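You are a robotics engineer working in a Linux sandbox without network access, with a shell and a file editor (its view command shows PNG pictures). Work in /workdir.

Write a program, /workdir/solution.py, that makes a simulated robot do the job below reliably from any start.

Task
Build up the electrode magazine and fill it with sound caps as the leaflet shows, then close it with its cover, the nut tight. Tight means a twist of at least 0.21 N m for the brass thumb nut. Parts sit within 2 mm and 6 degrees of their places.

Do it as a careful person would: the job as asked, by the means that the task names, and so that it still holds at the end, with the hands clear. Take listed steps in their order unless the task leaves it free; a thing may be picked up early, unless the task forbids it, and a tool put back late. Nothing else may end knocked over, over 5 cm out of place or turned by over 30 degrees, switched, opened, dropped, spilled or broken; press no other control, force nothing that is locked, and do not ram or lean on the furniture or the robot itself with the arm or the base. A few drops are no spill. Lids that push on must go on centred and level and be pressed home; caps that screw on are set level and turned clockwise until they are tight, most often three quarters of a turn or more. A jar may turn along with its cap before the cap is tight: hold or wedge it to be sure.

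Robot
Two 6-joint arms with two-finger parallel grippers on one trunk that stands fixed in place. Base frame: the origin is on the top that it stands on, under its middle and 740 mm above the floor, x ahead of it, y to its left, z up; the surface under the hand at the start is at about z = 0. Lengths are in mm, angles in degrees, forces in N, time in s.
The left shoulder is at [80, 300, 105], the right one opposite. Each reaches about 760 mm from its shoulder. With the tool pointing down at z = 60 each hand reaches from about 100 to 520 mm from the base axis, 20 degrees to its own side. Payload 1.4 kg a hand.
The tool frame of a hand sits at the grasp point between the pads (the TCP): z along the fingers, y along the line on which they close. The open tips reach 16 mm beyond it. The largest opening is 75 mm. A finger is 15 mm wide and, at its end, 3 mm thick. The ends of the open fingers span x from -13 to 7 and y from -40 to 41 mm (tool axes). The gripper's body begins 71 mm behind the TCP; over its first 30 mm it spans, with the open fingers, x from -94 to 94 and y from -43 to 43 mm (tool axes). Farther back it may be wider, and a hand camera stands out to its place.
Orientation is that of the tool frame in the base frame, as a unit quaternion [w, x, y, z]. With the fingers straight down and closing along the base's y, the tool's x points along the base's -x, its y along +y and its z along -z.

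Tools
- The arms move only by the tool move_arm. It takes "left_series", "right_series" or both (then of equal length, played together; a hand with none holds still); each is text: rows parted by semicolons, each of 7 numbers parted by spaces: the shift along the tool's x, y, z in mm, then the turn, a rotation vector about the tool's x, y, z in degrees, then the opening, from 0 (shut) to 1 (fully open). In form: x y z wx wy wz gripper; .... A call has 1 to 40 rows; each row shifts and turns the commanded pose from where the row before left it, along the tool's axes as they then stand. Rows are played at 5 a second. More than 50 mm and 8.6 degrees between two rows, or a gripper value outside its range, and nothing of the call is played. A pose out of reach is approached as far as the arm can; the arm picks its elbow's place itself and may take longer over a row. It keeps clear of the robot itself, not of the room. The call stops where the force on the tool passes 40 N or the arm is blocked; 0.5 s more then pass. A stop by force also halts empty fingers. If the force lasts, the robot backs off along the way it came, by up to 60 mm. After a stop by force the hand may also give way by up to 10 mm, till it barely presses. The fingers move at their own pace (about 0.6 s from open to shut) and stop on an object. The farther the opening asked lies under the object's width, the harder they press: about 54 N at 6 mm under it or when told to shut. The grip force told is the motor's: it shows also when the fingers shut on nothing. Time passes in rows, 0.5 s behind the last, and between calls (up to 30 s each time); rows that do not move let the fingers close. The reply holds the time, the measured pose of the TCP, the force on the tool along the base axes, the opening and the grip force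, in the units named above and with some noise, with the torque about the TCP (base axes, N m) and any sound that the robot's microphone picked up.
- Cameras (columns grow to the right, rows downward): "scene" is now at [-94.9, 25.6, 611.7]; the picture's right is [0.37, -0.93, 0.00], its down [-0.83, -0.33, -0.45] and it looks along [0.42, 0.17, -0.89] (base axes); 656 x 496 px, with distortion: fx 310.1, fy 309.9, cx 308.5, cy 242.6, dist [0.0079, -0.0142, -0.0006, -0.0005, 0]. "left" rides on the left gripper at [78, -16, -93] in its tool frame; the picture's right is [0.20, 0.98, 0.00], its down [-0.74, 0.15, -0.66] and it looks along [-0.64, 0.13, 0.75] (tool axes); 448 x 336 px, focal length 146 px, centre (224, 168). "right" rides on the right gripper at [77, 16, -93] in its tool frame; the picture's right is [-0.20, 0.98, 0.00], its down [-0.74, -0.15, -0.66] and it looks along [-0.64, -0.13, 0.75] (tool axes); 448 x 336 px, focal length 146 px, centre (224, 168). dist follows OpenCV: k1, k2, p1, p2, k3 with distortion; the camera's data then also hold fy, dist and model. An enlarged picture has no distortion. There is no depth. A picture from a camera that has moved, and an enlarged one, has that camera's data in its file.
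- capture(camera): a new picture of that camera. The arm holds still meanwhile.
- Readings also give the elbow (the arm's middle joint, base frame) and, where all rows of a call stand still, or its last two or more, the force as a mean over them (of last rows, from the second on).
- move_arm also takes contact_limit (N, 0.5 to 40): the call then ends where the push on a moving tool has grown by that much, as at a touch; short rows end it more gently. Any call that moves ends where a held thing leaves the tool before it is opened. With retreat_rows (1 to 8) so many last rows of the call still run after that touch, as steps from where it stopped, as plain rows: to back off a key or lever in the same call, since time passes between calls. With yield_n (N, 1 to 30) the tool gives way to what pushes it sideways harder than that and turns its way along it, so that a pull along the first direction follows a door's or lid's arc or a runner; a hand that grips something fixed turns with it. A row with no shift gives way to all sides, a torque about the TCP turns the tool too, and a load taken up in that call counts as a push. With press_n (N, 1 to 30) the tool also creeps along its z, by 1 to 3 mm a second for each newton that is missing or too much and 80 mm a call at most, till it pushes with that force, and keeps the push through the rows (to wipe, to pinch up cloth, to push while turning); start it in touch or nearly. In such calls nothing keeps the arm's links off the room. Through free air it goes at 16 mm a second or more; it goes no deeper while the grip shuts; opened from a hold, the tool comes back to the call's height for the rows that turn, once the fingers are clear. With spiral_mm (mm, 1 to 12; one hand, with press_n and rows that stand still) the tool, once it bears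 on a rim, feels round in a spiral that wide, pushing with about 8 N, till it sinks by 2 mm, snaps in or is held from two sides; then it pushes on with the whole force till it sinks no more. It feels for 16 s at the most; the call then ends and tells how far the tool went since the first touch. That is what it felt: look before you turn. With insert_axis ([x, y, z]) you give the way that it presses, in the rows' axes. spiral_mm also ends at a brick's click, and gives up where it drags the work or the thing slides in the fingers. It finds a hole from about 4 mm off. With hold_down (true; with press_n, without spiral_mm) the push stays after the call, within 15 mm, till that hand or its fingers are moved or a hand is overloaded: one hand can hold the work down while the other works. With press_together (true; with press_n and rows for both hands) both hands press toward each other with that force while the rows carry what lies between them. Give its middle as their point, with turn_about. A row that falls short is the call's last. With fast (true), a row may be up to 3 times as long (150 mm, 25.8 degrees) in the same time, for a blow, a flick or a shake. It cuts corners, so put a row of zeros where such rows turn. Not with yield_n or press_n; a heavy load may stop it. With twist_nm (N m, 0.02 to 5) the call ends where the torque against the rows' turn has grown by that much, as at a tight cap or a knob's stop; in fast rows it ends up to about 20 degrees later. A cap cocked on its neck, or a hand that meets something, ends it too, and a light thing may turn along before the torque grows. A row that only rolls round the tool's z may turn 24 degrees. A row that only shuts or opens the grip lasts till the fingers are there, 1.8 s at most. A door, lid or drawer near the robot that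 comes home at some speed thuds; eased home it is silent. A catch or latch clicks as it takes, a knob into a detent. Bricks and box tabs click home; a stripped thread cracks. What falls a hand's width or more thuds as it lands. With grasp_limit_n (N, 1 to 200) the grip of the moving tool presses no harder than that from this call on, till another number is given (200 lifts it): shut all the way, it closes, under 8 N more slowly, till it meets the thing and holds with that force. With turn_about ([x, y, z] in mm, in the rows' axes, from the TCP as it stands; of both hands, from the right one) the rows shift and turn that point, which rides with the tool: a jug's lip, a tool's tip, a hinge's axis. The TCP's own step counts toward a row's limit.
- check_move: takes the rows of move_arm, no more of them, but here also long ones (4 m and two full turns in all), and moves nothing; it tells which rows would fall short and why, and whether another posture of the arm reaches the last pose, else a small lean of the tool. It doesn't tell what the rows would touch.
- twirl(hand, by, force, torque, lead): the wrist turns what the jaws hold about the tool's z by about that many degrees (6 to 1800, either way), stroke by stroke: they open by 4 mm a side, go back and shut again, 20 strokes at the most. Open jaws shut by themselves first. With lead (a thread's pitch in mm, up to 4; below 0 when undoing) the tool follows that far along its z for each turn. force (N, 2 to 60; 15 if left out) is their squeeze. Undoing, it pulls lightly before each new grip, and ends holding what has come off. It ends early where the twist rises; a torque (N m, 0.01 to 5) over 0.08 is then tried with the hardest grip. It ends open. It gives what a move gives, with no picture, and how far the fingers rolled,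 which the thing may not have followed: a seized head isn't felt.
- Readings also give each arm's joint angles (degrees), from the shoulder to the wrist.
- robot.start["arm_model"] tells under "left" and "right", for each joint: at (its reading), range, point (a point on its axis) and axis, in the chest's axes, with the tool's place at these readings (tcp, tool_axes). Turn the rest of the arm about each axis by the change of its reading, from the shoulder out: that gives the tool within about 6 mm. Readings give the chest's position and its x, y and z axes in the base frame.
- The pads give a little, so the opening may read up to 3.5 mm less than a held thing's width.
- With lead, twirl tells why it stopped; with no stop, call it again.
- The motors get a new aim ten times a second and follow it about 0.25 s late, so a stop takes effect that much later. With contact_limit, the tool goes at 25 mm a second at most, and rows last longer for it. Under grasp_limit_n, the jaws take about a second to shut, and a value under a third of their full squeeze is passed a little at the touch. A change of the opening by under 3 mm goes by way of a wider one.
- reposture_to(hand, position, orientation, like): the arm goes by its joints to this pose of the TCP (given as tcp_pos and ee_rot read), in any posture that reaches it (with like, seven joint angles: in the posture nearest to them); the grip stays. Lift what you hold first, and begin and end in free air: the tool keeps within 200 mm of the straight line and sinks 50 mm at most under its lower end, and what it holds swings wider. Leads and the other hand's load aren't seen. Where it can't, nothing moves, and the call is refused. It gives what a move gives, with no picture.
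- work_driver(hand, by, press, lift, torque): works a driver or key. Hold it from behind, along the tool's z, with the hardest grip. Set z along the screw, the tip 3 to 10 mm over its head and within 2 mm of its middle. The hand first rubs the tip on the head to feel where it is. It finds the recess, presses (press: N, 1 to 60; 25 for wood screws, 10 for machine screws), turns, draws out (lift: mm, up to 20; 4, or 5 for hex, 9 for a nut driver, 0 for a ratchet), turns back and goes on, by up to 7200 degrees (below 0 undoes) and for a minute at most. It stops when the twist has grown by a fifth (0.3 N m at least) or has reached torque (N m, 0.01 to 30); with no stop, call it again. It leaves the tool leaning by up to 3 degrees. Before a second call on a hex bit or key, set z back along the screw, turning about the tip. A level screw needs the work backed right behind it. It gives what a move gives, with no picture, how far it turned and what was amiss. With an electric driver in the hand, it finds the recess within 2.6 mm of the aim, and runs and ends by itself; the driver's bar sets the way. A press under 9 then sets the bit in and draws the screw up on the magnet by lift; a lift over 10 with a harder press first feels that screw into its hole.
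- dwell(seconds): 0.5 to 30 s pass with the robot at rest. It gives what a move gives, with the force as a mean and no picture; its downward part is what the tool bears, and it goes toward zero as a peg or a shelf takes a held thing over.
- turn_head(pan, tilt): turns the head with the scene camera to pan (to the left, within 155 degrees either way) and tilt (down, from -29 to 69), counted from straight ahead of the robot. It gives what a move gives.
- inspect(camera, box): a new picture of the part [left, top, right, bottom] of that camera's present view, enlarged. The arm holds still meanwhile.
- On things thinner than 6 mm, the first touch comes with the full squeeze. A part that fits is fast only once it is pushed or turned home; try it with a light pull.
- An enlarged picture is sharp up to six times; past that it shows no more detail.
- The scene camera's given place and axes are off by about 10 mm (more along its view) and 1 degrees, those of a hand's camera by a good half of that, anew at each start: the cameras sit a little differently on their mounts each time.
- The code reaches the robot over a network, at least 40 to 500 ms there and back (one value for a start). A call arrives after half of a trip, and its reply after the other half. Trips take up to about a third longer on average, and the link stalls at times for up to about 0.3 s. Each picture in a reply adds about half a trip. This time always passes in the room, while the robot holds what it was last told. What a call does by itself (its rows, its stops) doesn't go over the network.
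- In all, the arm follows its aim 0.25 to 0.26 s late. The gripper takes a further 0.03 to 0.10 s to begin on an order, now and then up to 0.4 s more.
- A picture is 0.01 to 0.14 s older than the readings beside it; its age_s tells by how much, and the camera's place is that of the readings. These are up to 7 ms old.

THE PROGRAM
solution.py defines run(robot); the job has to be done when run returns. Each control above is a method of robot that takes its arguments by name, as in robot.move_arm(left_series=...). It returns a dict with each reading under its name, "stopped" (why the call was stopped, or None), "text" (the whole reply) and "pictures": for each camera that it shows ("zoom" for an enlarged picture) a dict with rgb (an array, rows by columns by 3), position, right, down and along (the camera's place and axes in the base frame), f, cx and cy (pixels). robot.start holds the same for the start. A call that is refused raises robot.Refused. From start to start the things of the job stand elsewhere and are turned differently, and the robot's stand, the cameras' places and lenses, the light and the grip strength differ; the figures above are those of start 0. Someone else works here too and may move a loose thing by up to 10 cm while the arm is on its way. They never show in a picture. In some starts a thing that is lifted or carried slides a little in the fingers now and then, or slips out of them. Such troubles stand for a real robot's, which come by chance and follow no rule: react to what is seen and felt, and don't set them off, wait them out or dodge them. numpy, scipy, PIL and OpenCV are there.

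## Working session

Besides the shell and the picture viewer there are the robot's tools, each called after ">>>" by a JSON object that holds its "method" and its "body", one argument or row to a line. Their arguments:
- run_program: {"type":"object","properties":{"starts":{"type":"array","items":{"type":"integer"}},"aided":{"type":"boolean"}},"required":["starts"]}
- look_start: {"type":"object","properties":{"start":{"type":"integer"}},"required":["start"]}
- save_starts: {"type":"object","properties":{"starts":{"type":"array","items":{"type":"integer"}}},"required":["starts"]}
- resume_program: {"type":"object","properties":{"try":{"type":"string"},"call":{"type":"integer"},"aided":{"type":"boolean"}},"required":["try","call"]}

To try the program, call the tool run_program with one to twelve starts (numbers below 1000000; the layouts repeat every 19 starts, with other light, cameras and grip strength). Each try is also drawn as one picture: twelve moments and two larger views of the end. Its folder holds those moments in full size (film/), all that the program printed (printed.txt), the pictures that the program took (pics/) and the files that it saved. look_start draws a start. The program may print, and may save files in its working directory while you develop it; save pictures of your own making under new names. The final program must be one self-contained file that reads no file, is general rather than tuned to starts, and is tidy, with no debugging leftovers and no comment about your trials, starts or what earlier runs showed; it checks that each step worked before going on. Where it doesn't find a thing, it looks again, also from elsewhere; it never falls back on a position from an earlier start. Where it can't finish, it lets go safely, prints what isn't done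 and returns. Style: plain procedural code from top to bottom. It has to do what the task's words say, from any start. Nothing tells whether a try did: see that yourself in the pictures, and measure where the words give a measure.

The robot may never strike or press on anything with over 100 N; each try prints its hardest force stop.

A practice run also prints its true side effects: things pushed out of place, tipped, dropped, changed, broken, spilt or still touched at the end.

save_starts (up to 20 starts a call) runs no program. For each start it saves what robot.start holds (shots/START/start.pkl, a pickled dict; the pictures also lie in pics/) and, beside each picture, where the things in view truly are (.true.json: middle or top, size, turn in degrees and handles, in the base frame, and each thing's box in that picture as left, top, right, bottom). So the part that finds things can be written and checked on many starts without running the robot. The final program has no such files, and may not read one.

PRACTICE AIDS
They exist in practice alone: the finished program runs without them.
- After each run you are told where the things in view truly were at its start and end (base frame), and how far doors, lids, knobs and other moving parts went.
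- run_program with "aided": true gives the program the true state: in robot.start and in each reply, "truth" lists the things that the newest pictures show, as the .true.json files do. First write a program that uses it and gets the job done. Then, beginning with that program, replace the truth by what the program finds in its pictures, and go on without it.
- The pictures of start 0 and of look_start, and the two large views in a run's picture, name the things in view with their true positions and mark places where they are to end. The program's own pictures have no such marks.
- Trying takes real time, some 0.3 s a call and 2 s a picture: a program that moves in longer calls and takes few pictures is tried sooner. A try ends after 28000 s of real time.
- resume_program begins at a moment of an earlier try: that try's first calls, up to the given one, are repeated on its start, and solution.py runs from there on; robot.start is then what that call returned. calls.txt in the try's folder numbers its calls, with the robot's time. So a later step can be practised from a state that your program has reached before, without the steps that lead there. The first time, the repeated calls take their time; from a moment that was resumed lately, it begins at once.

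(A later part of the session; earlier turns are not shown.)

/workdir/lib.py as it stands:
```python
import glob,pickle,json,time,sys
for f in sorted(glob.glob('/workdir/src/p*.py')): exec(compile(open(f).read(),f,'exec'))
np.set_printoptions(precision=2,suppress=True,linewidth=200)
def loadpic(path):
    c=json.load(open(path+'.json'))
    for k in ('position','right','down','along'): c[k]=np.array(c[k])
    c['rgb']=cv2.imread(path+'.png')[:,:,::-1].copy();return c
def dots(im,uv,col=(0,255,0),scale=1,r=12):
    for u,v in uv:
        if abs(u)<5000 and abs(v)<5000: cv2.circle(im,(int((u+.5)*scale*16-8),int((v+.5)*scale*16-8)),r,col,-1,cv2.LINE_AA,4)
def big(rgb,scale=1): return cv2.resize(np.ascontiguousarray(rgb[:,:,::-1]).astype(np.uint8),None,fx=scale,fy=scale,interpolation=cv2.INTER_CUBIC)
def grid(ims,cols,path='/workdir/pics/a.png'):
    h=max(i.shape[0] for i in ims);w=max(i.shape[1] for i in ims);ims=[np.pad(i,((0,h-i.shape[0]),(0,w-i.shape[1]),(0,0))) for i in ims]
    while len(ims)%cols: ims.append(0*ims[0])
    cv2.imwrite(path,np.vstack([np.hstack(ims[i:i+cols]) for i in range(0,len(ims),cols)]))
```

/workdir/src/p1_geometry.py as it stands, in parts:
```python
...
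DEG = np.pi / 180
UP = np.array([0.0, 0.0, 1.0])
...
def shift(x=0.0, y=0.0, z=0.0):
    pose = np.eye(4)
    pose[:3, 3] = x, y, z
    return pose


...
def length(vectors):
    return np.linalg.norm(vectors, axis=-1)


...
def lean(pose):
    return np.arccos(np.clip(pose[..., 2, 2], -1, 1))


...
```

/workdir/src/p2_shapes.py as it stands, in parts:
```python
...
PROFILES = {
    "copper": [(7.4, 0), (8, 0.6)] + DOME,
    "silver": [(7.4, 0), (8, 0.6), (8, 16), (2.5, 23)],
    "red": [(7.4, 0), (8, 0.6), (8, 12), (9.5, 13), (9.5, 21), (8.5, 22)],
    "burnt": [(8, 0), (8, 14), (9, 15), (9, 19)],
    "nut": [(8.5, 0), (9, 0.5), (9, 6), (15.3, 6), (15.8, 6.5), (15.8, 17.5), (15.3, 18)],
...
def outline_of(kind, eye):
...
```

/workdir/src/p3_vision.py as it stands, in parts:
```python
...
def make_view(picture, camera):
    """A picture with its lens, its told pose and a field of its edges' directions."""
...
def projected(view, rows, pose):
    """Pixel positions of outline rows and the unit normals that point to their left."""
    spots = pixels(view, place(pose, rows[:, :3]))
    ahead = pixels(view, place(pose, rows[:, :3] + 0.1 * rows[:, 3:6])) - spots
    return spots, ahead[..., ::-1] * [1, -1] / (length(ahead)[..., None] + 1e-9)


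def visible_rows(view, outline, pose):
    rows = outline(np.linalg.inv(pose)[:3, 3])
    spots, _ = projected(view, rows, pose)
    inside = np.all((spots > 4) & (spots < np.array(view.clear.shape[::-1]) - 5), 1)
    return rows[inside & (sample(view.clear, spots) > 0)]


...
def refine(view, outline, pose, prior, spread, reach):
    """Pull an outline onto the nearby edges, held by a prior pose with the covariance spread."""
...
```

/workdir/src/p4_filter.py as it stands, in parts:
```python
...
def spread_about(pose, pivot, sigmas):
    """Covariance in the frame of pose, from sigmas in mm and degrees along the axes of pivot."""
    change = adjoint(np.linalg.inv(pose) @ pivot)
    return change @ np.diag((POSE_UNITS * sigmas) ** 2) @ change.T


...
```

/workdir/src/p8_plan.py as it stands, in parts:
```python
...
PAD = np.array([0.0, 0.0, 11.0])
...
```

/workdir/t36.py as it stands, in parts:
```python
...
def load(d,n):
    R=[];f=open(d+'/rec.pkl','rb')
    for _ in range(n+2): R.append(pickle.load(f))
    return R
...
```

```bash
cd /workdir; cat > t42.py <<'E'
exec(open('/workdir/lib.py').read())
def unp(p): return dict(p,rgb=cv2.imdecode(p['rgb'],1))
def view_of(d):
    v=make_view(unp(d['rgb']),d['hand']);v.clear=np.unpackbits(d['clear'])[:v.clear.size].reshape(v.clear.shape);return v
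D=[dict(d,run=r) for r in ('025_start2','025_start18') for d in pickle.load(open(f'dumps/{r}.pkl','rb'))]
if __name__=='__main__':
    import collections;print(collections.Counter((d['run'],d['name'],d['kind']) for d in D))
    ims=[]
    for kind in ('copper','silver'):
      H=[d for d in D if d['name']=='look_at_held' and d['kind']==kind and d['fit'] is not None]
      for d in H[::len(H)//4][:4]:
        v=view_of(d);im=big(v.image*np.where(v.clear[...,None]>0,1,.8),1.3)
        dots(im,projected(v,visible_rows(v,lambda e:outline_of(kind,e),d['fit']),d['fit'])[0],scale=1.3);ims.append(im[:,70:-70])
    grid(ims,4)
E
python t42.py
```

```text
Counter({('025_start18', 'look_at_part', 'copper'): 369, ('025_start2', 'look_at_part', 'copper'): 160, ('025_start18', 'look_at_held', 'copper'): 115, ('025_start2', 'look_at_held', 'copper'): 94, ('025_start2', 'look_at_part', 'silver'): 27, ('025_start2', 'look_at_held', 'silver'): 23, ('025_start18', 'look_at_part', 'silver'): 6})
```

View /workdir/pics/a.png

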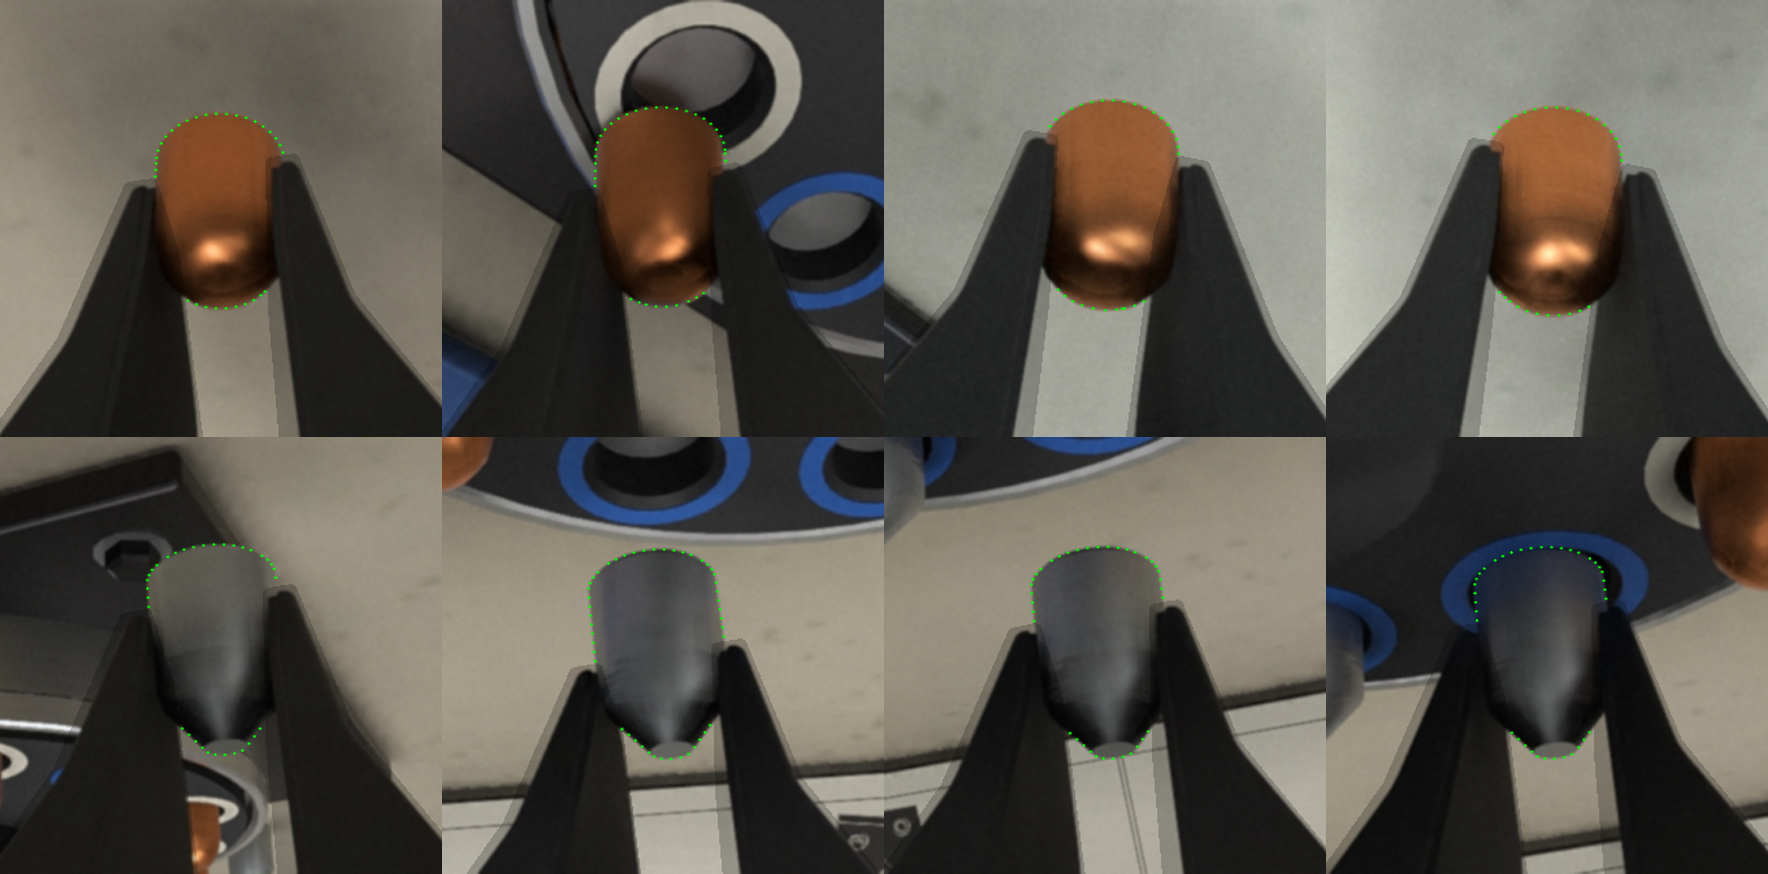

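```bash
cd /workdir; cat > t43.py <<'E'
exec(open('/workdir/t42.py').read().split("if __name__")[0])
NAME={'copper':'domed copper cap','silver':'pointed silver cap'};HALF={'copper':11,'silver':11.5}
def items(kind):
    out=[]
    for d in D:
        if d['name']=='look_at_held' and d['kind']==kind and d['fit'] is not None:
            W=d['cam']@d['fit'];rel=(np.linalg.inv(d['fixed']['housing'])@W)[:3,3]
            if length(rel[:2])<75 and rel[2]>35:
                t=min([t for t in d['truth'] if t['name']==NAME[kind]],key=lambda t:length(np.array(t['centre'])-W[:3,3]-11*UP))
                out.append((view_of(d),d,t))
    return out
for r,f in (('025_start0','held_025_start0.pkl'),): pass
def test(kind,I,prof):
    PROFILES[kind]=prof;E=[]
    for v,d,t in I:
        hold=d['mount']@d['fit'];sp=spread_about(hold,shift(*PAD),np.array([3,1,3,0.7,2.5,0.7]))
        f=refine(v,lambda e:outline_of(kind,e),d['fit'],d['fit'],sp,4);f=refine(v,lambda e:outline_of(kind,e),f.pose,f.pose,sp,2)
        W=d['cam']@f.pose;E.append([W[2,3]+HALF[kind]-t['centre'][2],lean(W)/DEG-t['tilt'],f.support,np.arctan2(W[:3,2]@d['cam'][:3,2]*[1,1,0][0]+0,1)/DEG])
    E=np.array(E);return np.median(E,0),E.std(0)
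I=items('copper');print(len(I))
def dome(h,top,flat=0): return [(7.4,0),(8,.6)]+[(flat+(8-flat)*np.cos(a),h+(top-h)*np.sin(a)) for a in DEG*np.arange(0,90,14)]
for args in ((14,22),(14.3,22.3),(14.6,22.6),(15,22),(16,22,2),(15,22,1),(17,22,3)):
    print(args,*test('copper',I,dome(*args)))
for b in (0.2,0.4): print('foot',b,*test('copper',I,[(8-b,0),(8,b)]+dome(14,22)[2:]))
I=items('silver');print(len(I))
for p in ([(7.4,0),(8,.6),(8,16),(2.5,23)],[(7.6,0),(8,.4),(8,16),(2.5,23)],[(7.4,0),(8,.6),(8,16),(2.7,23)],[(7.6,0),(8,.4),(8,16),(2.7,23)]):
    print(p,*test('silver',I,p))
E
python t43.py
```

```text
57
(14, 22) [  1.52  -0.29   0.61 -31.86] [1.18 1.37 0.05 1.91]
(14.3, 22.3) [  1.    -0.66   0.63 -31.97] [1.01 1.22 0.06 1.96]
(14.6, 22.6) [  0.26  -0.28   0.67 -32.05] [0.79 1.06 0.07 1.95]
(15, 22) [  0.95  -0.59   0.63 -32.2 ] [0.95 1.17 0.06 1.86]
(16, 22, 2) [ -0.56   0.47   0.67 -32.77] [1.   1.19 0.08 1.99]
(15, 22, 1) [  0.51  -0.18   0.67 -32.29] [0.79 1.04 0.06 2.05]
(17, 22, 3) [ -0.18   0.18   0.52 -32.3 ] [1.21 1.28 0.07 1.83]
foot 0.2 [  0.69  -0.28   0.65 -31.92] [0.97 1.36 0.06 1.84]
foot 0.4 [  1.06  -0.43   0.62 -31.95] [1.1  1.36 0.05 1.84]
12
[(7.4, 0), (8, 0.6), (8, 16), (2.5, 23)] [  1.25   1.44   0.84 -19.36] [0.45 1.9  0.08 0.52]
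[(7.6, 0), (8, 0.4), (8, 16), (2.5, 23)] [  1.21   2.26   0.84 -20.09] [0.43 1.95 0.09 0.35]
[(7.4, 0), (8, 0.6), (8, 16), (2.7, 23)] [  1.03   1.87   0.85 -19.71] [0.45 2.09 0.09 0.41]
[(7.6, 0), (8, 0.4), (8, 16), (2.7, 23)] [  0.99   2.79   0.84 -20.64] [0.44 2.2  0.09 0.38]
```

```bash
cd /workdir; wc -l src/*; cat build.sh; cat src/p1_geometry.py src/p2_shapes.py
```

```text
  146 src/p1_geometry.py
  135 src/p2_shapes.py
  149 src/p3_vision.py
  182 src/p4_filter.py
  176 src/p5_motion.py
  104 src/p6_room.py
  301 src/p7_survey.py
  194 src/p8_plan.py
  279 src/p9_handle.py
  108 src/pa_nut.py
  103 src/pz_run.py
 1877 total
#!/bin/bash
cd /workdir; cat src/p*.py "$@" > solution.py; python3 -m py_compile solution.py; date
"""Build up, fill and close the electrode magazine.

The arms' readings are some millimetres and degrees off, so every part and every seat is measured
with the hand cameras: outline models are fitted to the edges in enlarged pictures, and a Kalman
filter learns the errors of the arms and cameras from those fits. Lengths are in mm, angles in
radians, poses are 4 x 4 matrices, and a part's frame lies in its foot with z along its axis.
"""
from types import SimpleNamespace

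import cv2
import numpy as np
from scipy import ndimage
from scipy.spatial.transform import Rotation

DEG = np.pi / 180
UP = np.array([0.0, 0.0, 1.0])

# ---------------------------------------------------------------------------------------------
# Poses and arm kinematics
# ---------------------------------------------------------------------------------------------

SIDE = {"left": 1.0, "right": -1.0}
OTHER = {"left": "right", "right": "left"}
SHOULDER = {hand: np.array([60.0, 300.0 * side, 105.0]) for hand, side in SIDE.items()}
LINKS = np.array([[0, 0, 0], [20, 0, 0], [0, 0, 264], [-60, 0, 245], [0, 0, 74], [0, 0, 35.3]])
JOINT_AXES = (2, 1, 1, 1, 0, 2)
FLANGE_TO_TCP = np.array([44.0, 0.0, 131.0])
JOINT_RANGE = DEG * np.array([[-147, -87, 3, -87, -87, -117], [147, 117, 174, 87, 87, 117]])
LINK_MASSES = ((1, (0, 0, 132), 1.47), (2, (-50, 0, 120), 0.98), (3, (-20, 0, 60), 0.47),
               (4, (0, 0, 30), 0.4), (5, (0, 0, 50), 0.7))


def shift(x=0.0, y=0.0, z=0.0):
    pose = np.eye(4)
    pose[:3, 3] = x, y, z
    return pose


def turn(axis, angle):
    """Pose, or array of poses, turned about the x (0), y (1) or z (2) axis."""
    pose = np.zeros(np.shape(angle) + (4, 4))
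    i, j = (axis + 1) % 3, (axis + 2) % 3
    pose[..., axis, axis] = pose[..., 3, 3] = 1
    pose[..., i, i] = pose[..., j, j] = np.cos(angle)
    pose[..., j, i] = np.sin(angle)
    pose[..., i, j] = -pose[..., j, i]
    return pose


def nudge(step):
    """Pose, or array of poses, from a shift followed by a rotation vector."""
    step = np.asarray(step, float)
    pose = np.zeros(step.shape[:-1] + (4, 4))
    pose[..., :3, :3] = Rotation.from_rotvec(step[..., 3:]).as_matrix()
    pose[..., :3, 3] = step[..., :3]
    pose[..., 3, 3] = 1
    return pose


def step_between(start, end):
    """The step for which start @ nudge(step) is end."""
    pose = np.linalg.inv(start) @ end
    return np.concatenate([pose[..., :3, 3], Rotation.from_matrix(pose[..., :3, :3]).as_rotvec()], -1)


def place(pose, points):
    """Points given in the frame of a pose, or of each of many poses, seen from outside."""
    return np.asarray(points, float) @ np.swapaxes(pose[..., :3, :3], -1, -2) + pose[..., None, :3, 3]


def length(vectors):
    return np.linalg.norm(vectors, axis=-1)


def heading(vector):
    return np.arctan2(vector[..., 1], vector[..., 0])


def lean(pose):
    return np.arccos(np.clip(pose[..., 2, 2], -1, 1))


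def link_frames(hand, q):
    """The frames of the six joints and of the tool, for one or many sets of joint angles."""
    pose, frames = shift(*SHOULDER[hand]), []
    for index, axis in enumerate(JOINT_AXES):
        pose = pose @ shift(*LINKS[index]) @ turn(axis, q[..., index])
        frames.append(pose)
    return frames + [pose @ shift(*FLANGE_TO_TCP)]


def forward(hand, q):
    return link_frames(hand, q)[-1]


def inverse(hand, pose):
    """Joint angles for one or many tool poses; NaN where the arm is too short."""
    wrist = pose[..., :3, 3] - pose[..., :3, :3] @ (FLANGE_TO_TCP + LINKS[5]) - SHOULDER[hand]
    swing = heading(wrist)
    rest = turn(2, -swing) @ pose
    pitch = np.arctan2(rest[..., 0, 2], rest[..., 2, 2]) % (2 * np.pi)
    out = length(wrist[..., :2]) - LINKS[1, 0] - LINKS[4, 2] * np.sin(pitch)
    high = wrist[..., 2] - LINKS[4, 2] * np.cos(pitch)
    upper, fore = LINKS[2, 2], length(LINKS[3])
    cosine = (out ** 2 + high ** 2 - upper ** 2 - fore ** 2) / (2 * upper * fore)
    bend = np.arccos(np.where(np.abs(cosine) < 1, cosine, np.nan))
    shoulder = np.arctan2(out, high) - np.arctan2(fore * np.sin(bend), upper + fore * np.cos(bend))
    elbow = bend + np.arctan2(-LINKS[3, 0], LINKS[3, 2])
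    return np.stack([swing, shoulder, elbow, pitch - shoulder - elbow,
                     -np.arcsin(np.clip(rest[..., 1, 2], -1, 1)),
                     np.arctan2(rest[..., 1, 0], rest[..., 1, 1])], -1)


def joint_room(q):
    """How far the joints are from their stops and from a straight elbow; below 0 is out of reach."""
    room = np.minimum(q - JOINT_RANGE[0], JOINT_RANGE[1] - q)
    room[..., 2] = np.minimum(room[..., 2], q[..., 2] - 22 * DEG)
    return np.nan_to_num(room.min(-1), nan=-1.0)


def gravity_torques(hand, q, masses=LINK_MASSES):
    frames = link_frames(hand, q)
    torques = np.zeros(6)
    for link, centre, mass in masses:
        weight_at = place(frames[link], [centre])[0]
        for joint in range(link + 1):
            arm, axis = weight_at - frames[joint][:3, 3], frames[joint][:3, JOINT_AXES[joint]]
            torques[joint] += 9.81e-3 * mass * (arm[0] * axis[1] - arm[1] * axis[0])
    return torques


def tool_turn(yaw, tilt, roll=0.0):
    """Fingers down, swung out by tilt toward the heading yaw, then rolled about their own line."""
    return turn(2, yaw) @ turn(1, np.pi - np.asarray(tilt)) @ turn(2, roll)


def read_joints(reply, hand):
    """Joint angles of a reply, sharpened by the more finely told place of the tool."""
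    q = DEG * np.array(reply[hand + "_joint angles"])[[0, 1, 3, 4, 5, 6]] - [0, 0, 0, 0, np.pi / 2, 0]
    q[[0, 4, 5]] *= -SIDE[hand]
    frames = link_frames(hand, q)
    tcp = frames[-1][:3, 3]
    levers = np.array([np.cross(frame[:3, axis], tcp - frame[:3, 3])
                       for frame, axis in zip(frames, JOINT_AXES)]).T
    miss = np.array(reply[hand + "_tcp_pos"]) - tcp
    return q + levers.T @ np.linalg.solve(levers @ levers.T + 80 ** 2 * np.eye(3), miss)


# ---------------------------------------------------------------------------------------------
# The parts and their outlines. An outline is an array of rows: a point, the direction of the
# edge there, and +1 or -1 if the picture is brighter to its left or right (0 if either may be).
# ---------------------------------------------------------------------------------------------

DOME = [(8 * np.cos(angle), 14 + 8 * np.sin(angle)) for angle in DEG * np.arange(0, 90, 14)]
PROFILES = {
    "copper": [(7.4, 0), (8, 0.6)] + DOME,
    "silver": [(7.4, 0), (8, 0.6), (8, 16), (2.5, 23)],
    "red": [(7.4, 0), (8, 0.6), (8, 12), (9.5, 13), (9.5, 21), (8.5, 22)],
    "burnt": [(8, 0), (8, 14), (9, 15), (9, 19)],
    "nut": [(8.5, 0), (9, 0.5), (9, 6), (15.3, 6), (15.8, 6.5), (15.8, 17.5), (15.3, 18)],
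}
RING_KINDS = ("red", "copper", "copper", "silver", "copper", "silver", "silver", "copper", "copper",
              "silver", "copper")
RING_ANGLES = np.arange(11) * 2 * np.pi / 11
RING_CENTRES = np.stack([58 * np.cos(RING_ANGLES), 58 * np.sin(RING_ANGLES), np.full(11, 8.0)], 1)
PLATE_CORNERS = np.array([[-88.0, -95, 0], [88, -95, 0], [88, 95, 0], [-88, 95, 0]])
LABEL = np.array([[78.15, -55.25, 8], [87.3, -55.25, 8], [87.3, 55.25, 8], [78.15, 55.25, 8]])
DISH_FLOOR, DISH_RIM, SPINDLE_TOP = 24.0, 30.5, 76.5
SPINDLE = [(6, DISH_FLOOR), (6, 62), (4, 65), (4, 75.5), (3.2, SPINDLE_TOP)]
PIN = [(3.8, DISH_FLOOR), (3.8, 34), (2.85, 35.4)]


def circle(radius, centre, count, bright=0):
    """Level circle; bright is +1 if its inside is the brighter side."""
    angles = (np.arange(count) + 0.5) * 2 * np.pi / count
    out = np.stack([np.cos(angles), np.sin(angles), np.zeros(count)], 1)
    return np.column_stack([centre + radius * out, np.cross(UP, out), np.full(count, bright)])


def segment(start, end, count, bright=0):
    start, end = np.asarray(start, float), np.asarray(end, float)
    points = start + (np.arange(count)[:, None] + 0.5) / count * (end - start)
    return np.column_stack([points, np.tile([*(end - start) / length(end - start), bright], (count, 1))])


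def turned_outline(profile, eye, centre=(0.0, 0.0, 0.0), spacing=1.2):
    """Silhouette of a turned body, given by (radius, height) pairs, as seen from eye."""
    eye = eye - centre
    corners = np.array([(0, profile[0][1]), *profile, (0, profile[-1][1])], float)
    slopes = np.diff(corners, axis=0)
    offsets = slopes[:, 1] * corners[:-1, 0] + slopes[:, 0] * (eye[2] - corners[:-1, 1])
    rows = []
    for index, (radius, height) in enumerate(corners[1:-1]):
        rim = circle(radius, height * UP, max(12, int(2 * np.pi * radius / spacing)))
        facing = np.outer(rim[:, :2] @ eye[:2] / radius, slopes[index:index + 2, 1]) > offsets[index:index + 2]
        if slopes[index, 0] * slopes[index + 1, 1] > slopes[index, 1] * slopes[index + 1, 0]:
            rows.append(rim[facing[:, 0] != facing[:, 1]])
    for low, high, slope, offset in zip(corners, corners[1:], slopes, offsets):
        span = slope[1] * length(eye[:2])
        if abs(offset) < span and length(slope) > 1.6:
            for angle in heading(eye) + np.arccos(offset / span) * np.array([-1, 1]):
                ends = [(r * np.cos(angle), r * np.sin(angle), z) for r, z in (low, high)]
                rows.append(segment(*ends, max(1, int(length(slope) / spacing))))
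    rows = np.vstack(rows)
    for radius, height in profile:
        rows = rows[~behind_disc(rows, eye, radius - 0.3, height)]
    rows[:, :3] += centre
    return rows


def behind_disc(rows, eye, radius, height, centre=(0.0, 0.0)):
    """Which points a level disc hides from eye."""
    share = (height - rows[:, 2]) / (eye[2] - rows[:, 2] + 1e-9)
    crossing = rows[:, :2] + share[:, None] * (eye[:2] - rows[:, :2])
    return (share > 1e-6) & (share < 1) & (length(crossing - centre) < radius)


def behind_post(rows, eye, radius, bottom, top, centre=(0.0, 0.0)):
    return np.any([behind_disc(rows, eye, radius, height, centre) for height in np.linspace(bottom, top, 6)], 0)


def housing_outline(eye, empty=True):
    rows = [circle(7, np.array([u, v, 8.8]), 14, 1) for u in (-73.25, 73.25) for v in (-80.25, 80.25)]
    core = PLATE_CORNERS - 1.3 * np.sign(PLATE_CORNERS)
    for start, end in zip(core, np.roll(core, -1, 0)):
        side = (start + end) / 2
        lift = UP * (1.3 if (eye - side) @ side > 0 else 6.2)
        bulge = np.cross(eye - side - lift, end - start)
        lift = lift + 1.3 * bulge / length(bulge) * np.sign(bulge @ side)
        rows.append(segment(start + lift, end + lift, 26, -1)[1:-1])
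    rows += [segment(LABEL[i], LABEL[(i + 1) % 4], count, 1) for i, count in enumerate((3, 12, 3, 12))]
    rows = np.vstack(rows)
    rim = circle(77, DISH_RIM * UP, 70, 1)
    rows = [rows[~behind_post(rows, eye, 77.5, 9, DISH_RIM)], rim[rim[:, :2] @ eye[:2] < 77 ** 2]]
    if empty:
        rows += [turned_outline(SPINDLE, eye, spacing=3), turned_outline(PIN, eye, np.array([32.1, 0, 0]), 2)]
    return np.vstack(rows)


def carrier_outline(eye):
    rings = np.vstack([circle(radius, centre, 14, bright) for centre in RING_CENTRES
                       for radius, bright in ((12.8, 1), (9.7, -1))])
    return rings[~behind_post(rings, eye, 19, 9, 25)]


def cover_outline(eye):
    rim = np.vstack([circle(74, 0, 90), circle(74, 3 * UP, 90)])
    rim = rim[(rim[:, :2] @ eye[:2] > 74 ** 2) == (rim[:, 2] == 0)]
    return np.vstack([rim[~behind_post(rim, eye, 17, 3, 16)], circle(6.5, 16 * UP, 30, -1), circle(15.6, 16 * UP, 30)])


def outline_of(kind, eye):
    if kind not in PROFILES:
        return {"housing": housing_outline, "carrier": carrier_outline, "cover": cover_outline}[kind](eye)
    rows = [turned_outline(PROFILES[kind], eye)]
    if eye[2] < -0.2 * length(eye):
        base = circle(7.7, 0, 40)
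        rows.append(base[base[:, :2] @ eye[:2] > 0.3 * 7.7 * length(eye[:2])])
    if kind == "nut":
        rows.append(circle(4.2, 18 * UP, 16, -1))
    if kind == "silver" and eye[2] > 0.7 * length(eye):
        rows.append(circle(2.5, 23 * UP, 16))
    return np.vstack(rows)


def finger_points(points, opening, side):
    """Points of one finger, given with y counted from its pad, in the tool's frame."""
    return (np.array(points, float) + [0, opening / 2, 0]) * [1, side, 1]


def open_fingers_outline(opening):
    chain = [(-46.7, 2.2, -30), (-16.2, 0, 2.4), (-3.7, 0, 16), (7, 0, 16), (7, 2.9, 16), (6.8, 7.7, -11),
             (6.7, 22, -45)]
    return np.vstack([segment(*finger_points(chain[i:i + 2], opening, side), count)
                      for side in (-1, 1) for i, count in enumerate((6, 8, 5, 4, 14, 8))])


FINGER_HULLS = (
    [(7, 0, 16), (7, 3, 16), (-4, 0, 16), (-4, 3, 16), (7, 0, -11), (7, 8, -11), (-29, 0, -11), (-29, 8, -11)],
    [(7, 0, -11), (7, 8, -11), (-29, 0, -11), (-29, 8, -11), (7, 2, -60), (7, 28, -60), (-88, 2, -60), (-88, 28, -60)])
BODY_HULL = [(x, y, z) for x in (-94, 2) for y in (-58, 58) for z in (-62, -110)]
```

```bash
cd /workdir; cat src/p3_vision.py src/p4_filter.py
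```

```text
# ---------------------------------------------------------------------------------------------
# Fitting outlines to pictures. Poses here are those of a thing in the camera's frame.
# ---------------------------------------------------------------------------------------------

def make_view(picture, camera):
    """A picture with its lens, its told pose and a field of its edges' directions."""
    axes = np.stack([picture["right"], picture["down"], picture["along"]], 1)
    told = shift(*picture["position"])
    told[:3, :3] = Rotation.from_matrix(axes).as_matrix()
    image = cv2.GaussianBlur(np.asarray(picture["rgb"], np.float32), (0, 0), 0.9)
    across, down = (cv2.Sobel(image, -1, *order, scale=1 / 8) for order in ((1, 0), (0, 1)))
    xx, yy, xy = (cv2.GaussianBlur((a * b).sum(2), (0, 0), 0.8)
                  for a, b in ((across, across), (down, down), (across, down)))
    grain = float(np.percentile(xx + yy, 35))
    field = np.dstack([xx - yy, 2 * xy]) / (cv2.dilate(xx + yy, np.ones((3, 3))) + 6 * grain + 4)[..., None]
    return SimpleNamespace(camera=camera, told=told, image=image, field=field, grain=np.sqrt(grain),
                           focal=picture["f"], centre=np.array([picture["cx"], picture["cy"]]),
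                           clear=np.ones(image.shape[:2], np.uint8), blurred={})


def pixels(view, points):
    return view.centre + view.focal * points[..., :2] / np.maximum(points[..., 2:], 1.0)


def sample(image, spots):
    """Values of an image at pixel positions of any shape; 0 outside of it."""
    flat = spots.reshape(-1, 2).astype(np.float32)
    padded = np.pad(flat, ((0, -len(flat) % 1000), (0, 0))).reshape(-1, 1000, 2)
    values = cv2.remap(image, padded, None, cv2.INTER_LINEAR).reshape((-1,) + image.shape[2:])
    return values[:len(flat)].reshape(spots.shape[:-1] + image.shape[2:])


def hide(view, points, margin=3):
    """Rule out the part of the picture that the hull of these points covers."""
    hull = cv2.convexHull(np.clip(pixels(view, points), -9000, 9000).astype(np.int32))
    cv2.fillConvexPoly(view.clear, hull, 0)
    cv2.polylines(view.clear, [hull], True, 0, 2 * margin)
    view.blurred = {}


def projected(view, rows, pose):
    """Pixel positions of outline rows and the unit normals that point to their left."""
    spots = pixels(view, place(pose, rows[:, :3]))
    ahead = pixels(view, place(pose, rows[:, :3] + 0.1 * rows[:, 3:6])) - spots
    return spots, ahead[..., ::-1] * [1, -1] / (length(ahead)[..., None] + 1e-9)


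def visible_rows(view, outline, pose):
    rows = outline(np.linalg.inv(pose)[:3, 3])
    spots, _ = projected(view, rows, pose)
    inside = np.all((spots > 4) & (spots < np.array(view.clear.shape[::-1]) - 5), 1)
    return rows[inside & (sample(view.clear, spots) > 0)]


def doubled(normals):
    """Unit vectors with their angles doubled, which makes opposite directions alike."""
    return np.stack([normals[..., 0] ** 2 - normals[..., 1] ** 2, 2 * normals[..., 0] * normals[..., 1]], -1)


def edge_support(view, field, rows, pose):
    """How well the picture's edges run along each row of an outline, up to 1, for one or many poses."""
    spots, normals = projected(view, rows, pose)
    return (sample(field, spots) * doubled(normals)).sum(-1)


def nearest_edges(view, spots, normals, bright, reach):
    """Offset along each normal to the best edge within reach, and that edge's steepness."""
    offsets = np.arange(-reach - 1, reach + 1.01, 0.5)
    line = spots[:, None] + offsets[:, None] * normals[:, None]
    along = normals[:, None, ::-1] * [1.5, -1.5]
    colours = sum(sample(view.image, line + side * along) for side in (-1, 0, 1)) / 3
    rise = colours[:, 2:] - colours[:, :-2]
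    peak = colours.max(2)
    steep = np.where(bright[:, None] == 0, length(rise), bright[:, None] * (peak[:, 2:] - peak[:, :-2]))
    offsets = offsets[1:-1]
    crest = (steep[:, 1:-1] >= steep[:, :-2]) & (steep[:, 1:-1] > steep[:, 2:])
    worth = np.minimum(steep, 8 * view.grain + 0.3 * steep) / (1 + 2 * (offsets / reach) ** 2)
    best = np.argmax(worth[:, 1:-1] * crest, 1) + 1
    before, top, after = (steep[np.arange(len(spots)), best + k] for k in (-1, 0, 1))
    fine = 0.25 * (before - after) / np.minimum(before - 2 * top + after, -1e-6)
    return offsets[best] + np.clip(fine, -0.5, 0.5), top * crest.any(1)


def refine(view, outline, pose, prior, spread, reach):
    """Pull an outline onto the nearby edges, held by a prior pose with the covariance spread."""
    stiffness = np.linalg.inv(spread)
    for reach in np.maximum(reach * np.array([1, 0.7, 0.45, 0.25, 0]), 2.0):
        rows = visible_rows(view, outline, pose)
        if len(rows) < 10:
            return None
        spots, normals = projected(view, rows, pose)
        offsets, steep = nearest_edges(view, spots, normals, rows[:, 6], reach)
        edges = spots + offsets[:, None] * normals
        trust = np.clip(steep / (3 * view.grain + 1) - 0.5, 0, 1) * min(1.0, 40 / len(rows))
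        for _ in range(3):
            points = place(pose, rows[:, :3])
            misses = ((edges - pixels(view, points)) * normals).sum(1)
            scale = view.focal / points[:, 2]
            pull = scale[:, None] * np.column_stack([normals, -(normals * points[:, :2]).sum(1) / points[:, 2]])
            pull = pull @ pose[:3, :3]
            slopes = np.hstack([pull, np.cross(rows[:, :3], pull)])
            noise = 0.3 ** 2 + (0.12 * scale) ** 2
            weights = trust / noise / (1 + misses ** 2 / (noise + (0.2 * reach) ** 2)) ** 2
            firmness = stiffness + slopes.T @ (weights[:, None] * slopes)
            pose = pose @ nudge(np.linalg.solve(firmness, slopes.T @ (weights * misses)
                                                - stiffness @ step_between(prior, pose)))
    step = step_between(prior, pose)
    support = edge_support(view, view.field, rows, pose) * (steep > 0) / (1 + (misses ** 2 / (noise + 0.9)) ** 2)
    return SimpleNamespace(pose=pose, prior=prior, spread=np.linalg.inv(firmness), count=len(rows),
                           support=support.mean(), surprise=step @ stiffness @ step)


def search(view, outline, priors, tries=3000, keep=3):
    """The best fits of an outline near any of the priors: each a pose, its covariance and a bonus."""
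    random = np.random.default_rng(0)
    starts = []
    for prior, spread, bonus in priors:
        rows = visible_rows(view, outline, prior)
        if len(rows) < 10:
            continue
        rows = rows[np.linspace(0, len(rows) - 1, min(len(rows), 70)).astype(int)]
        root = np.linalg.cholesky(spread)
        steps = np.vstack([np.zeros(6), random.normal(0, 1.3, (tries, 6))])
        scatter = pixels(view, place(prior @ nudge(steps[:50] @ root.T), rows[:, :3])).std(0).mean()
        for share in (1, 0.15):
            blur = int(np.clip(scatter * np.sqrt(share * 25 / tries), 1, 8))
            if blur not in view.blurred:
                view.blurred[blur] = cv2.GaussianBlur(view.field * view.clear[..., None], (0, 0), blur)
            poses = prior @ nudge(steps @ root.T)
            scores = edge_support(view, view.blurred[blur], rows, poses).mean(1) * np.exp(-0.008 * (steps ** 2).sum(1))
            best = np.argsort(-scores)
            if share == 1:
                steps = np.repeat(steps[best[:tries // 100]], 50, 0)
                steps[np.arange(len(steps)) % 50 > 0] += random.normal(0, 0.2, (len(steps) // 50 * 49, 6))
        taken = []
        for index in best[:200]:
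            spots = pixels(view, place(poses[index], rows[:, :3]))
            if len(taken) < keep and all(length(spots - other).mean() > 4 * blur + 2 for other in taken):
                taken.append(spots)
                starts.append((scores[index] * blur ** 0.7 + bonus, bonus, poses[index], prior, spread, 3.0 * blur + 2))
    fits = []
    for _, bonus, *start in sorted(starts, key=lambda start: -start[0])[:2 * keep]:
        fit = refine(view, outline, *start)
        if fit:
            fit.worth = fit.support + bonus - 0.004 * fit.surprise
            fits.append(fit)
    return sorted(fits, key=lambda fit: -fit.worth)


# ---------------------------------------------------------------------------------------------
# What is truly where: a Kalman filter over the errors of arms and cameras and the fixed places
# ---------------------------------------------------------------------------------------------

MOUNT = {"left": nudge([77.4, -16, -93.5, *DEG * np.array([-34.35, -27.94, 74.68])]),
         "right": nudge([77.4, 16, -93.5, *DEG * np.array([-29.5, -36.22, 96.82])])}
BACKLASH = DEG * np.array([0.12, 0.06, 0.02, 0.07, 0.11, 0.08])
POSE_UNITS = np.array([1, 1, 1, DEG, DEG, DEG])
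ARM_ERRORS = {"base": POSE_UNITS * [15, 15, 10, 0.9, 0.9, 2], "zero": DEG * np.array([0.1, 1.8, 1.8, 3, 2, 1.8]),
              "sag": DEG * np.array([0.01, 0.06, 0.1, 0.3, 0.4, 0.01]),
              "wobble": DEG * np.array([0.08, 0.08, 0.1, 0.15, 0.12, 0.12]),
              "mount": POSE_UNITS * [3.5, 3.5, 3.5, 0.5, 0.5, 0.5]}
ERRORS = {"scene": POSE_UNITS * [8, 8, 14, 1, 1, 1], "head": POSE_UNITS * [0.7, 0.7, 0.7, 0.1, 0.1, 0.1],
          "view": POSE_UNITS * [0.1, 0.1, 0.1, 0.04, 0.04, 0.04], "housing": np.ones(6), "carrier": np.ones(6),
          **{(hand, name): sigmas for hand in SIDE for name, sigmas in ARM_ERRORS.items()}}
SLOT = {name: slice(6 * index, 6 * index + 6) for index, name in enumerate(ERRORS)}


def forget(job, name, kept=0.0, spread=None):
    """Let one block of the filter fade back toward not being known."""
    slot = SLOT[name]
    job.errors[slot] *= kept
    job.doubt[slot] *= kept
    job.doubt[:, slot] *= kept
    job.doubt[slot, slot] += (1 - kept ** 2) * (np.diag(ERRORS[name] ** 2) if spread is None else spread)


def anchor(job, name):
    """Take a fixed thing's present pose as exact, so that all else is learnt relative to it."""
    slot = SLOT[name]
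    job.doubt -= job.doubt[:, slot] @ np.linalg.solve(job.doubt[slot, slot] + 1e-10 * np.eye(6), job.doubt[slot])


def base_error(hand, errors):
    return shift(*SHOULDER[hand]) @ nudge(errors[SLOT[hand, "base"]]) @ shift(*-SHOULDER[hand])


def joint_errors(hand, errors, torques, play):
    return (errors[SLOT[hand, "zero"]] + errors[SLOT[hand, "sag"]] * torques + errors[SLOT[hand, "wobble"]]
            - BACKLASH * play)


def true_tool(hand, errors, q, torques, play):
    return base_error(hand, errors) @ forward(hand, q + joint_errors(hand, errors, torques, play))


def tool_pose(job, hand):
    arm = job.arms[hand]
    return true_tool(hand, job.errors, arm.q, gravity_torques(hand, arm.q), arm.play)


def rough_joints(job, hand, poses):
    """Joint readings for one or many true tool poses, good to a few millimetres."""
    q = inverse(hand, np.linalg.inv(base_error(hand, job.errors)) @ poses)
    return q - joint_errors(hand, job.errors, np.array([0, 9, 5.5, 0.7, 0, 0]), 0)


def exact_joints(job, hand, pose):
    """Joint readings at which the tool truly has this pose, coming from where the arm is."""
    arm = job.arms[hand]
    q = inverse(hand, np.linalg.inv(base_error(hand, job.errors)) @ pose)
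    q = q - joint_errors(hand, job.errors, gravity_torques(hand, q), 0)
    return q + BACKLASH * np.clip((q - arm.q + BACKLASH * arm.play) / 1e-3, -1, 1)


def camera_mount(job, hand):
    return MOUNT[hand] @ nudge(job.errors[SLOT[hand, "mount"]])


def camera_pose(view, errors):
    if view.camera == "scene":
        pose = view.told @ nudge(errors[SLOT["scene"]] + errors[SLOT["head"]])
    else:
        pose = (true_tool(view.camera, errors, view.q, view.torques, view.play) @ MOUNT[view.camera]
                @ nudge(errors[SLOT[view.camera, "mount"]]))
    return pose @ nudge(errors[SLOT["view"]])


def camera_slopes(job, view):
    """How the camera's pose changes with each error of the filter."""
    names = ["scene", "head"] if view.camera == "scene" else [(view.camera, name) for name in ARM_ERRORS]
    pose = camera_pose(view, job.errors)
    slopes = np.zeros((6, len(job.errors)))
    for name in names + ["view"]:
        for index in range(SLOT[name].start, SLOT[name].stop):
            errors = job.errors.copy()
            errors[index] += 1e-5
            slopes[:, index] = step_between(pose, camera_pose(view, errors)) / 1e-5
    return slopes


def adjoint(pose):
    """Turns a small step in the frame of pose into the same step in the frame outside."""
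    rotation = pose[:3, :3]
    return np.block([[rotation, np.cross(pose[:3, 3], rotation.T).T], [np.zeros((3, 3)), rotation]])


def spread_about(pose, pivot, sigmas):
    """Covariance in the frame of pose, from sigmas in mm and degrees along the axes of pivot."""
    change = adjoint(np.linalg.inv(pose) @ pivot)
    return change @ np.diag((POSE_UNITS * sigmas) ** 2) @ change.T


def correct(job, slopes, spread, fit):
    """Take a fit into the filter. Its prior had the covariance spread, with these slopes."""
    gain = job.doubt @ slopes.T @ np.linalg.inv(spread)
    job.errors += gain @ step_between(fit.prior, fit.pose)
    job.doubt -= gain @ (spread - fit.spread) @ gain.T
    job.doubt = (job.doubt + job.doubt.T) / 2
    for name in job.fixed:
        job.fixed[name] = job.fixed[name] @ nudge(job.errors[SLOT[name]])
        job.errors[SLOT[name]] = 0


def find(job, view, kind, guesses, least=0.5, accept=None, outline=None, tries=3000):
    """Find a thing near one of the guesses, each a true pose and its covariance, and learn from it.

    Returns the fit, with the thing's true pose as found, or None. A thing that the filter keeps
    itself is looked for at its kept pose, and has no guesses.
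    """
    to_camera = np.linalg.inv(camera_pose(view, job.errors))
    through_camera = camera_slopes(job, view)
    options = []
    for pose, spread, *bonus in guesses or [(job.fixed[kind], np.diag(1e-4 * POSE_UNITS ** 2))]:
        slopes = -adjoint(np.linalg.inv(to_camera @ pose)) @ through_camera
        if not guesses:
            slopes[:, SLOT[kind]] = np.eye(6)
        options.append((to_camera @ pose, slopes @ job.doubt @ slopes.T + spread, sum(bonus), slopes))
    outline = outline or (lambda eye: outline_of(kind, eye))
    for fit in search(view, outline, [option[:3] for option in options], tries):
        if fit.support >= least and fit.surprise < 40 and (accept is None or accept(fit)):
            _, spread, _, slopes = next(option for option in options if option[0] is fit.prior)
            correct(job, slopes, spread, fit)
            fit.found = camera_pose(view, job.errors) @ fit.pose
            return fit
    return None


def find_fingers(job, hand):
    """Learn how a hand's camera sits from the outline of its open fingers."""
    outline = open_fingers_outline(job.arms[hand].opening)
    view = snap(job, hand, place(tool_pose(job, hand), outline[:, :3]), 10)
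    prior = np.linalg.inv(camera_mount(job, hand))
    slopes = np.zeros((6, len(job.errors)))
    slopes[:, SLOT[hand, "mount"]] = -adjoint(np.linalg.inv(prior))
    spread = slopes @ job.doubt @ slopes.T + np.diag((POSE_UNITS * [0.2, 0.2, 0.2, 0.4, 0.4, 0.4]) ** 2)
    fits = search(view, lambda eye: outline, [(prior, spread, 0)])
    if not fits or fits[0].support < 0.6:
        return False
    correct(job, slopes, spread, fits[0])
    return True


def snap(job, camera, points, margin=6, most=6.0):
    """An enlarged picture that just holds these true points."""
    forget(job, "view")
    lens = job.lenses[camera]
    pose = (job.head @ nudge(job.errors[SLOT["scene"]]) if camera == "scene"
            else tool_pose(job, camera) @ camera_mount(job, camera))
    spots = np.clip(pixels(lens, place(np.linalg.inv(pose), points)), 0, lens.size)
    low, high = spots.min(0) - margin, spots.max(0) + margin
    half = lens.size * np.clip(((high - low) / lens.size).max(), 1 / most, 1) / 2
    middle = np.clip((low + high) / 2, half, lens.size - half)
    box = np.round([*middle - half, *middle + half]).astype(int).tolist()
    view = make_view(job.robot.inspect(camera=camera, box=box)["pictures"]["zoom"], camera)
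    if camera != "scene":
        arm = job.arms[camera]
        q = inverse(camera, shift(*-arm.camera_bias) @ view.told @ np.linalg.inv(MOUNT[camera]))
        if np.abs(q - arm.q).max() < 3 * DEG:
            note_joints(arm, q)
        view.q, view.torques, view.play = arm.q, gravity_torques(camera, arm.q), arm.play
    return view


def hide_gripper(job, view):
    to_camera = np.linalg.inv(camera_mount(job, view.camera))
    hide(view, place(to_camera, BODY_HULL))
    for hull in FINGER_HULLS:
        for side in (-1, 1):
            hide(view, place(to_camera, finger_points(hull, job.arms[view.camera].opening, side)))
```

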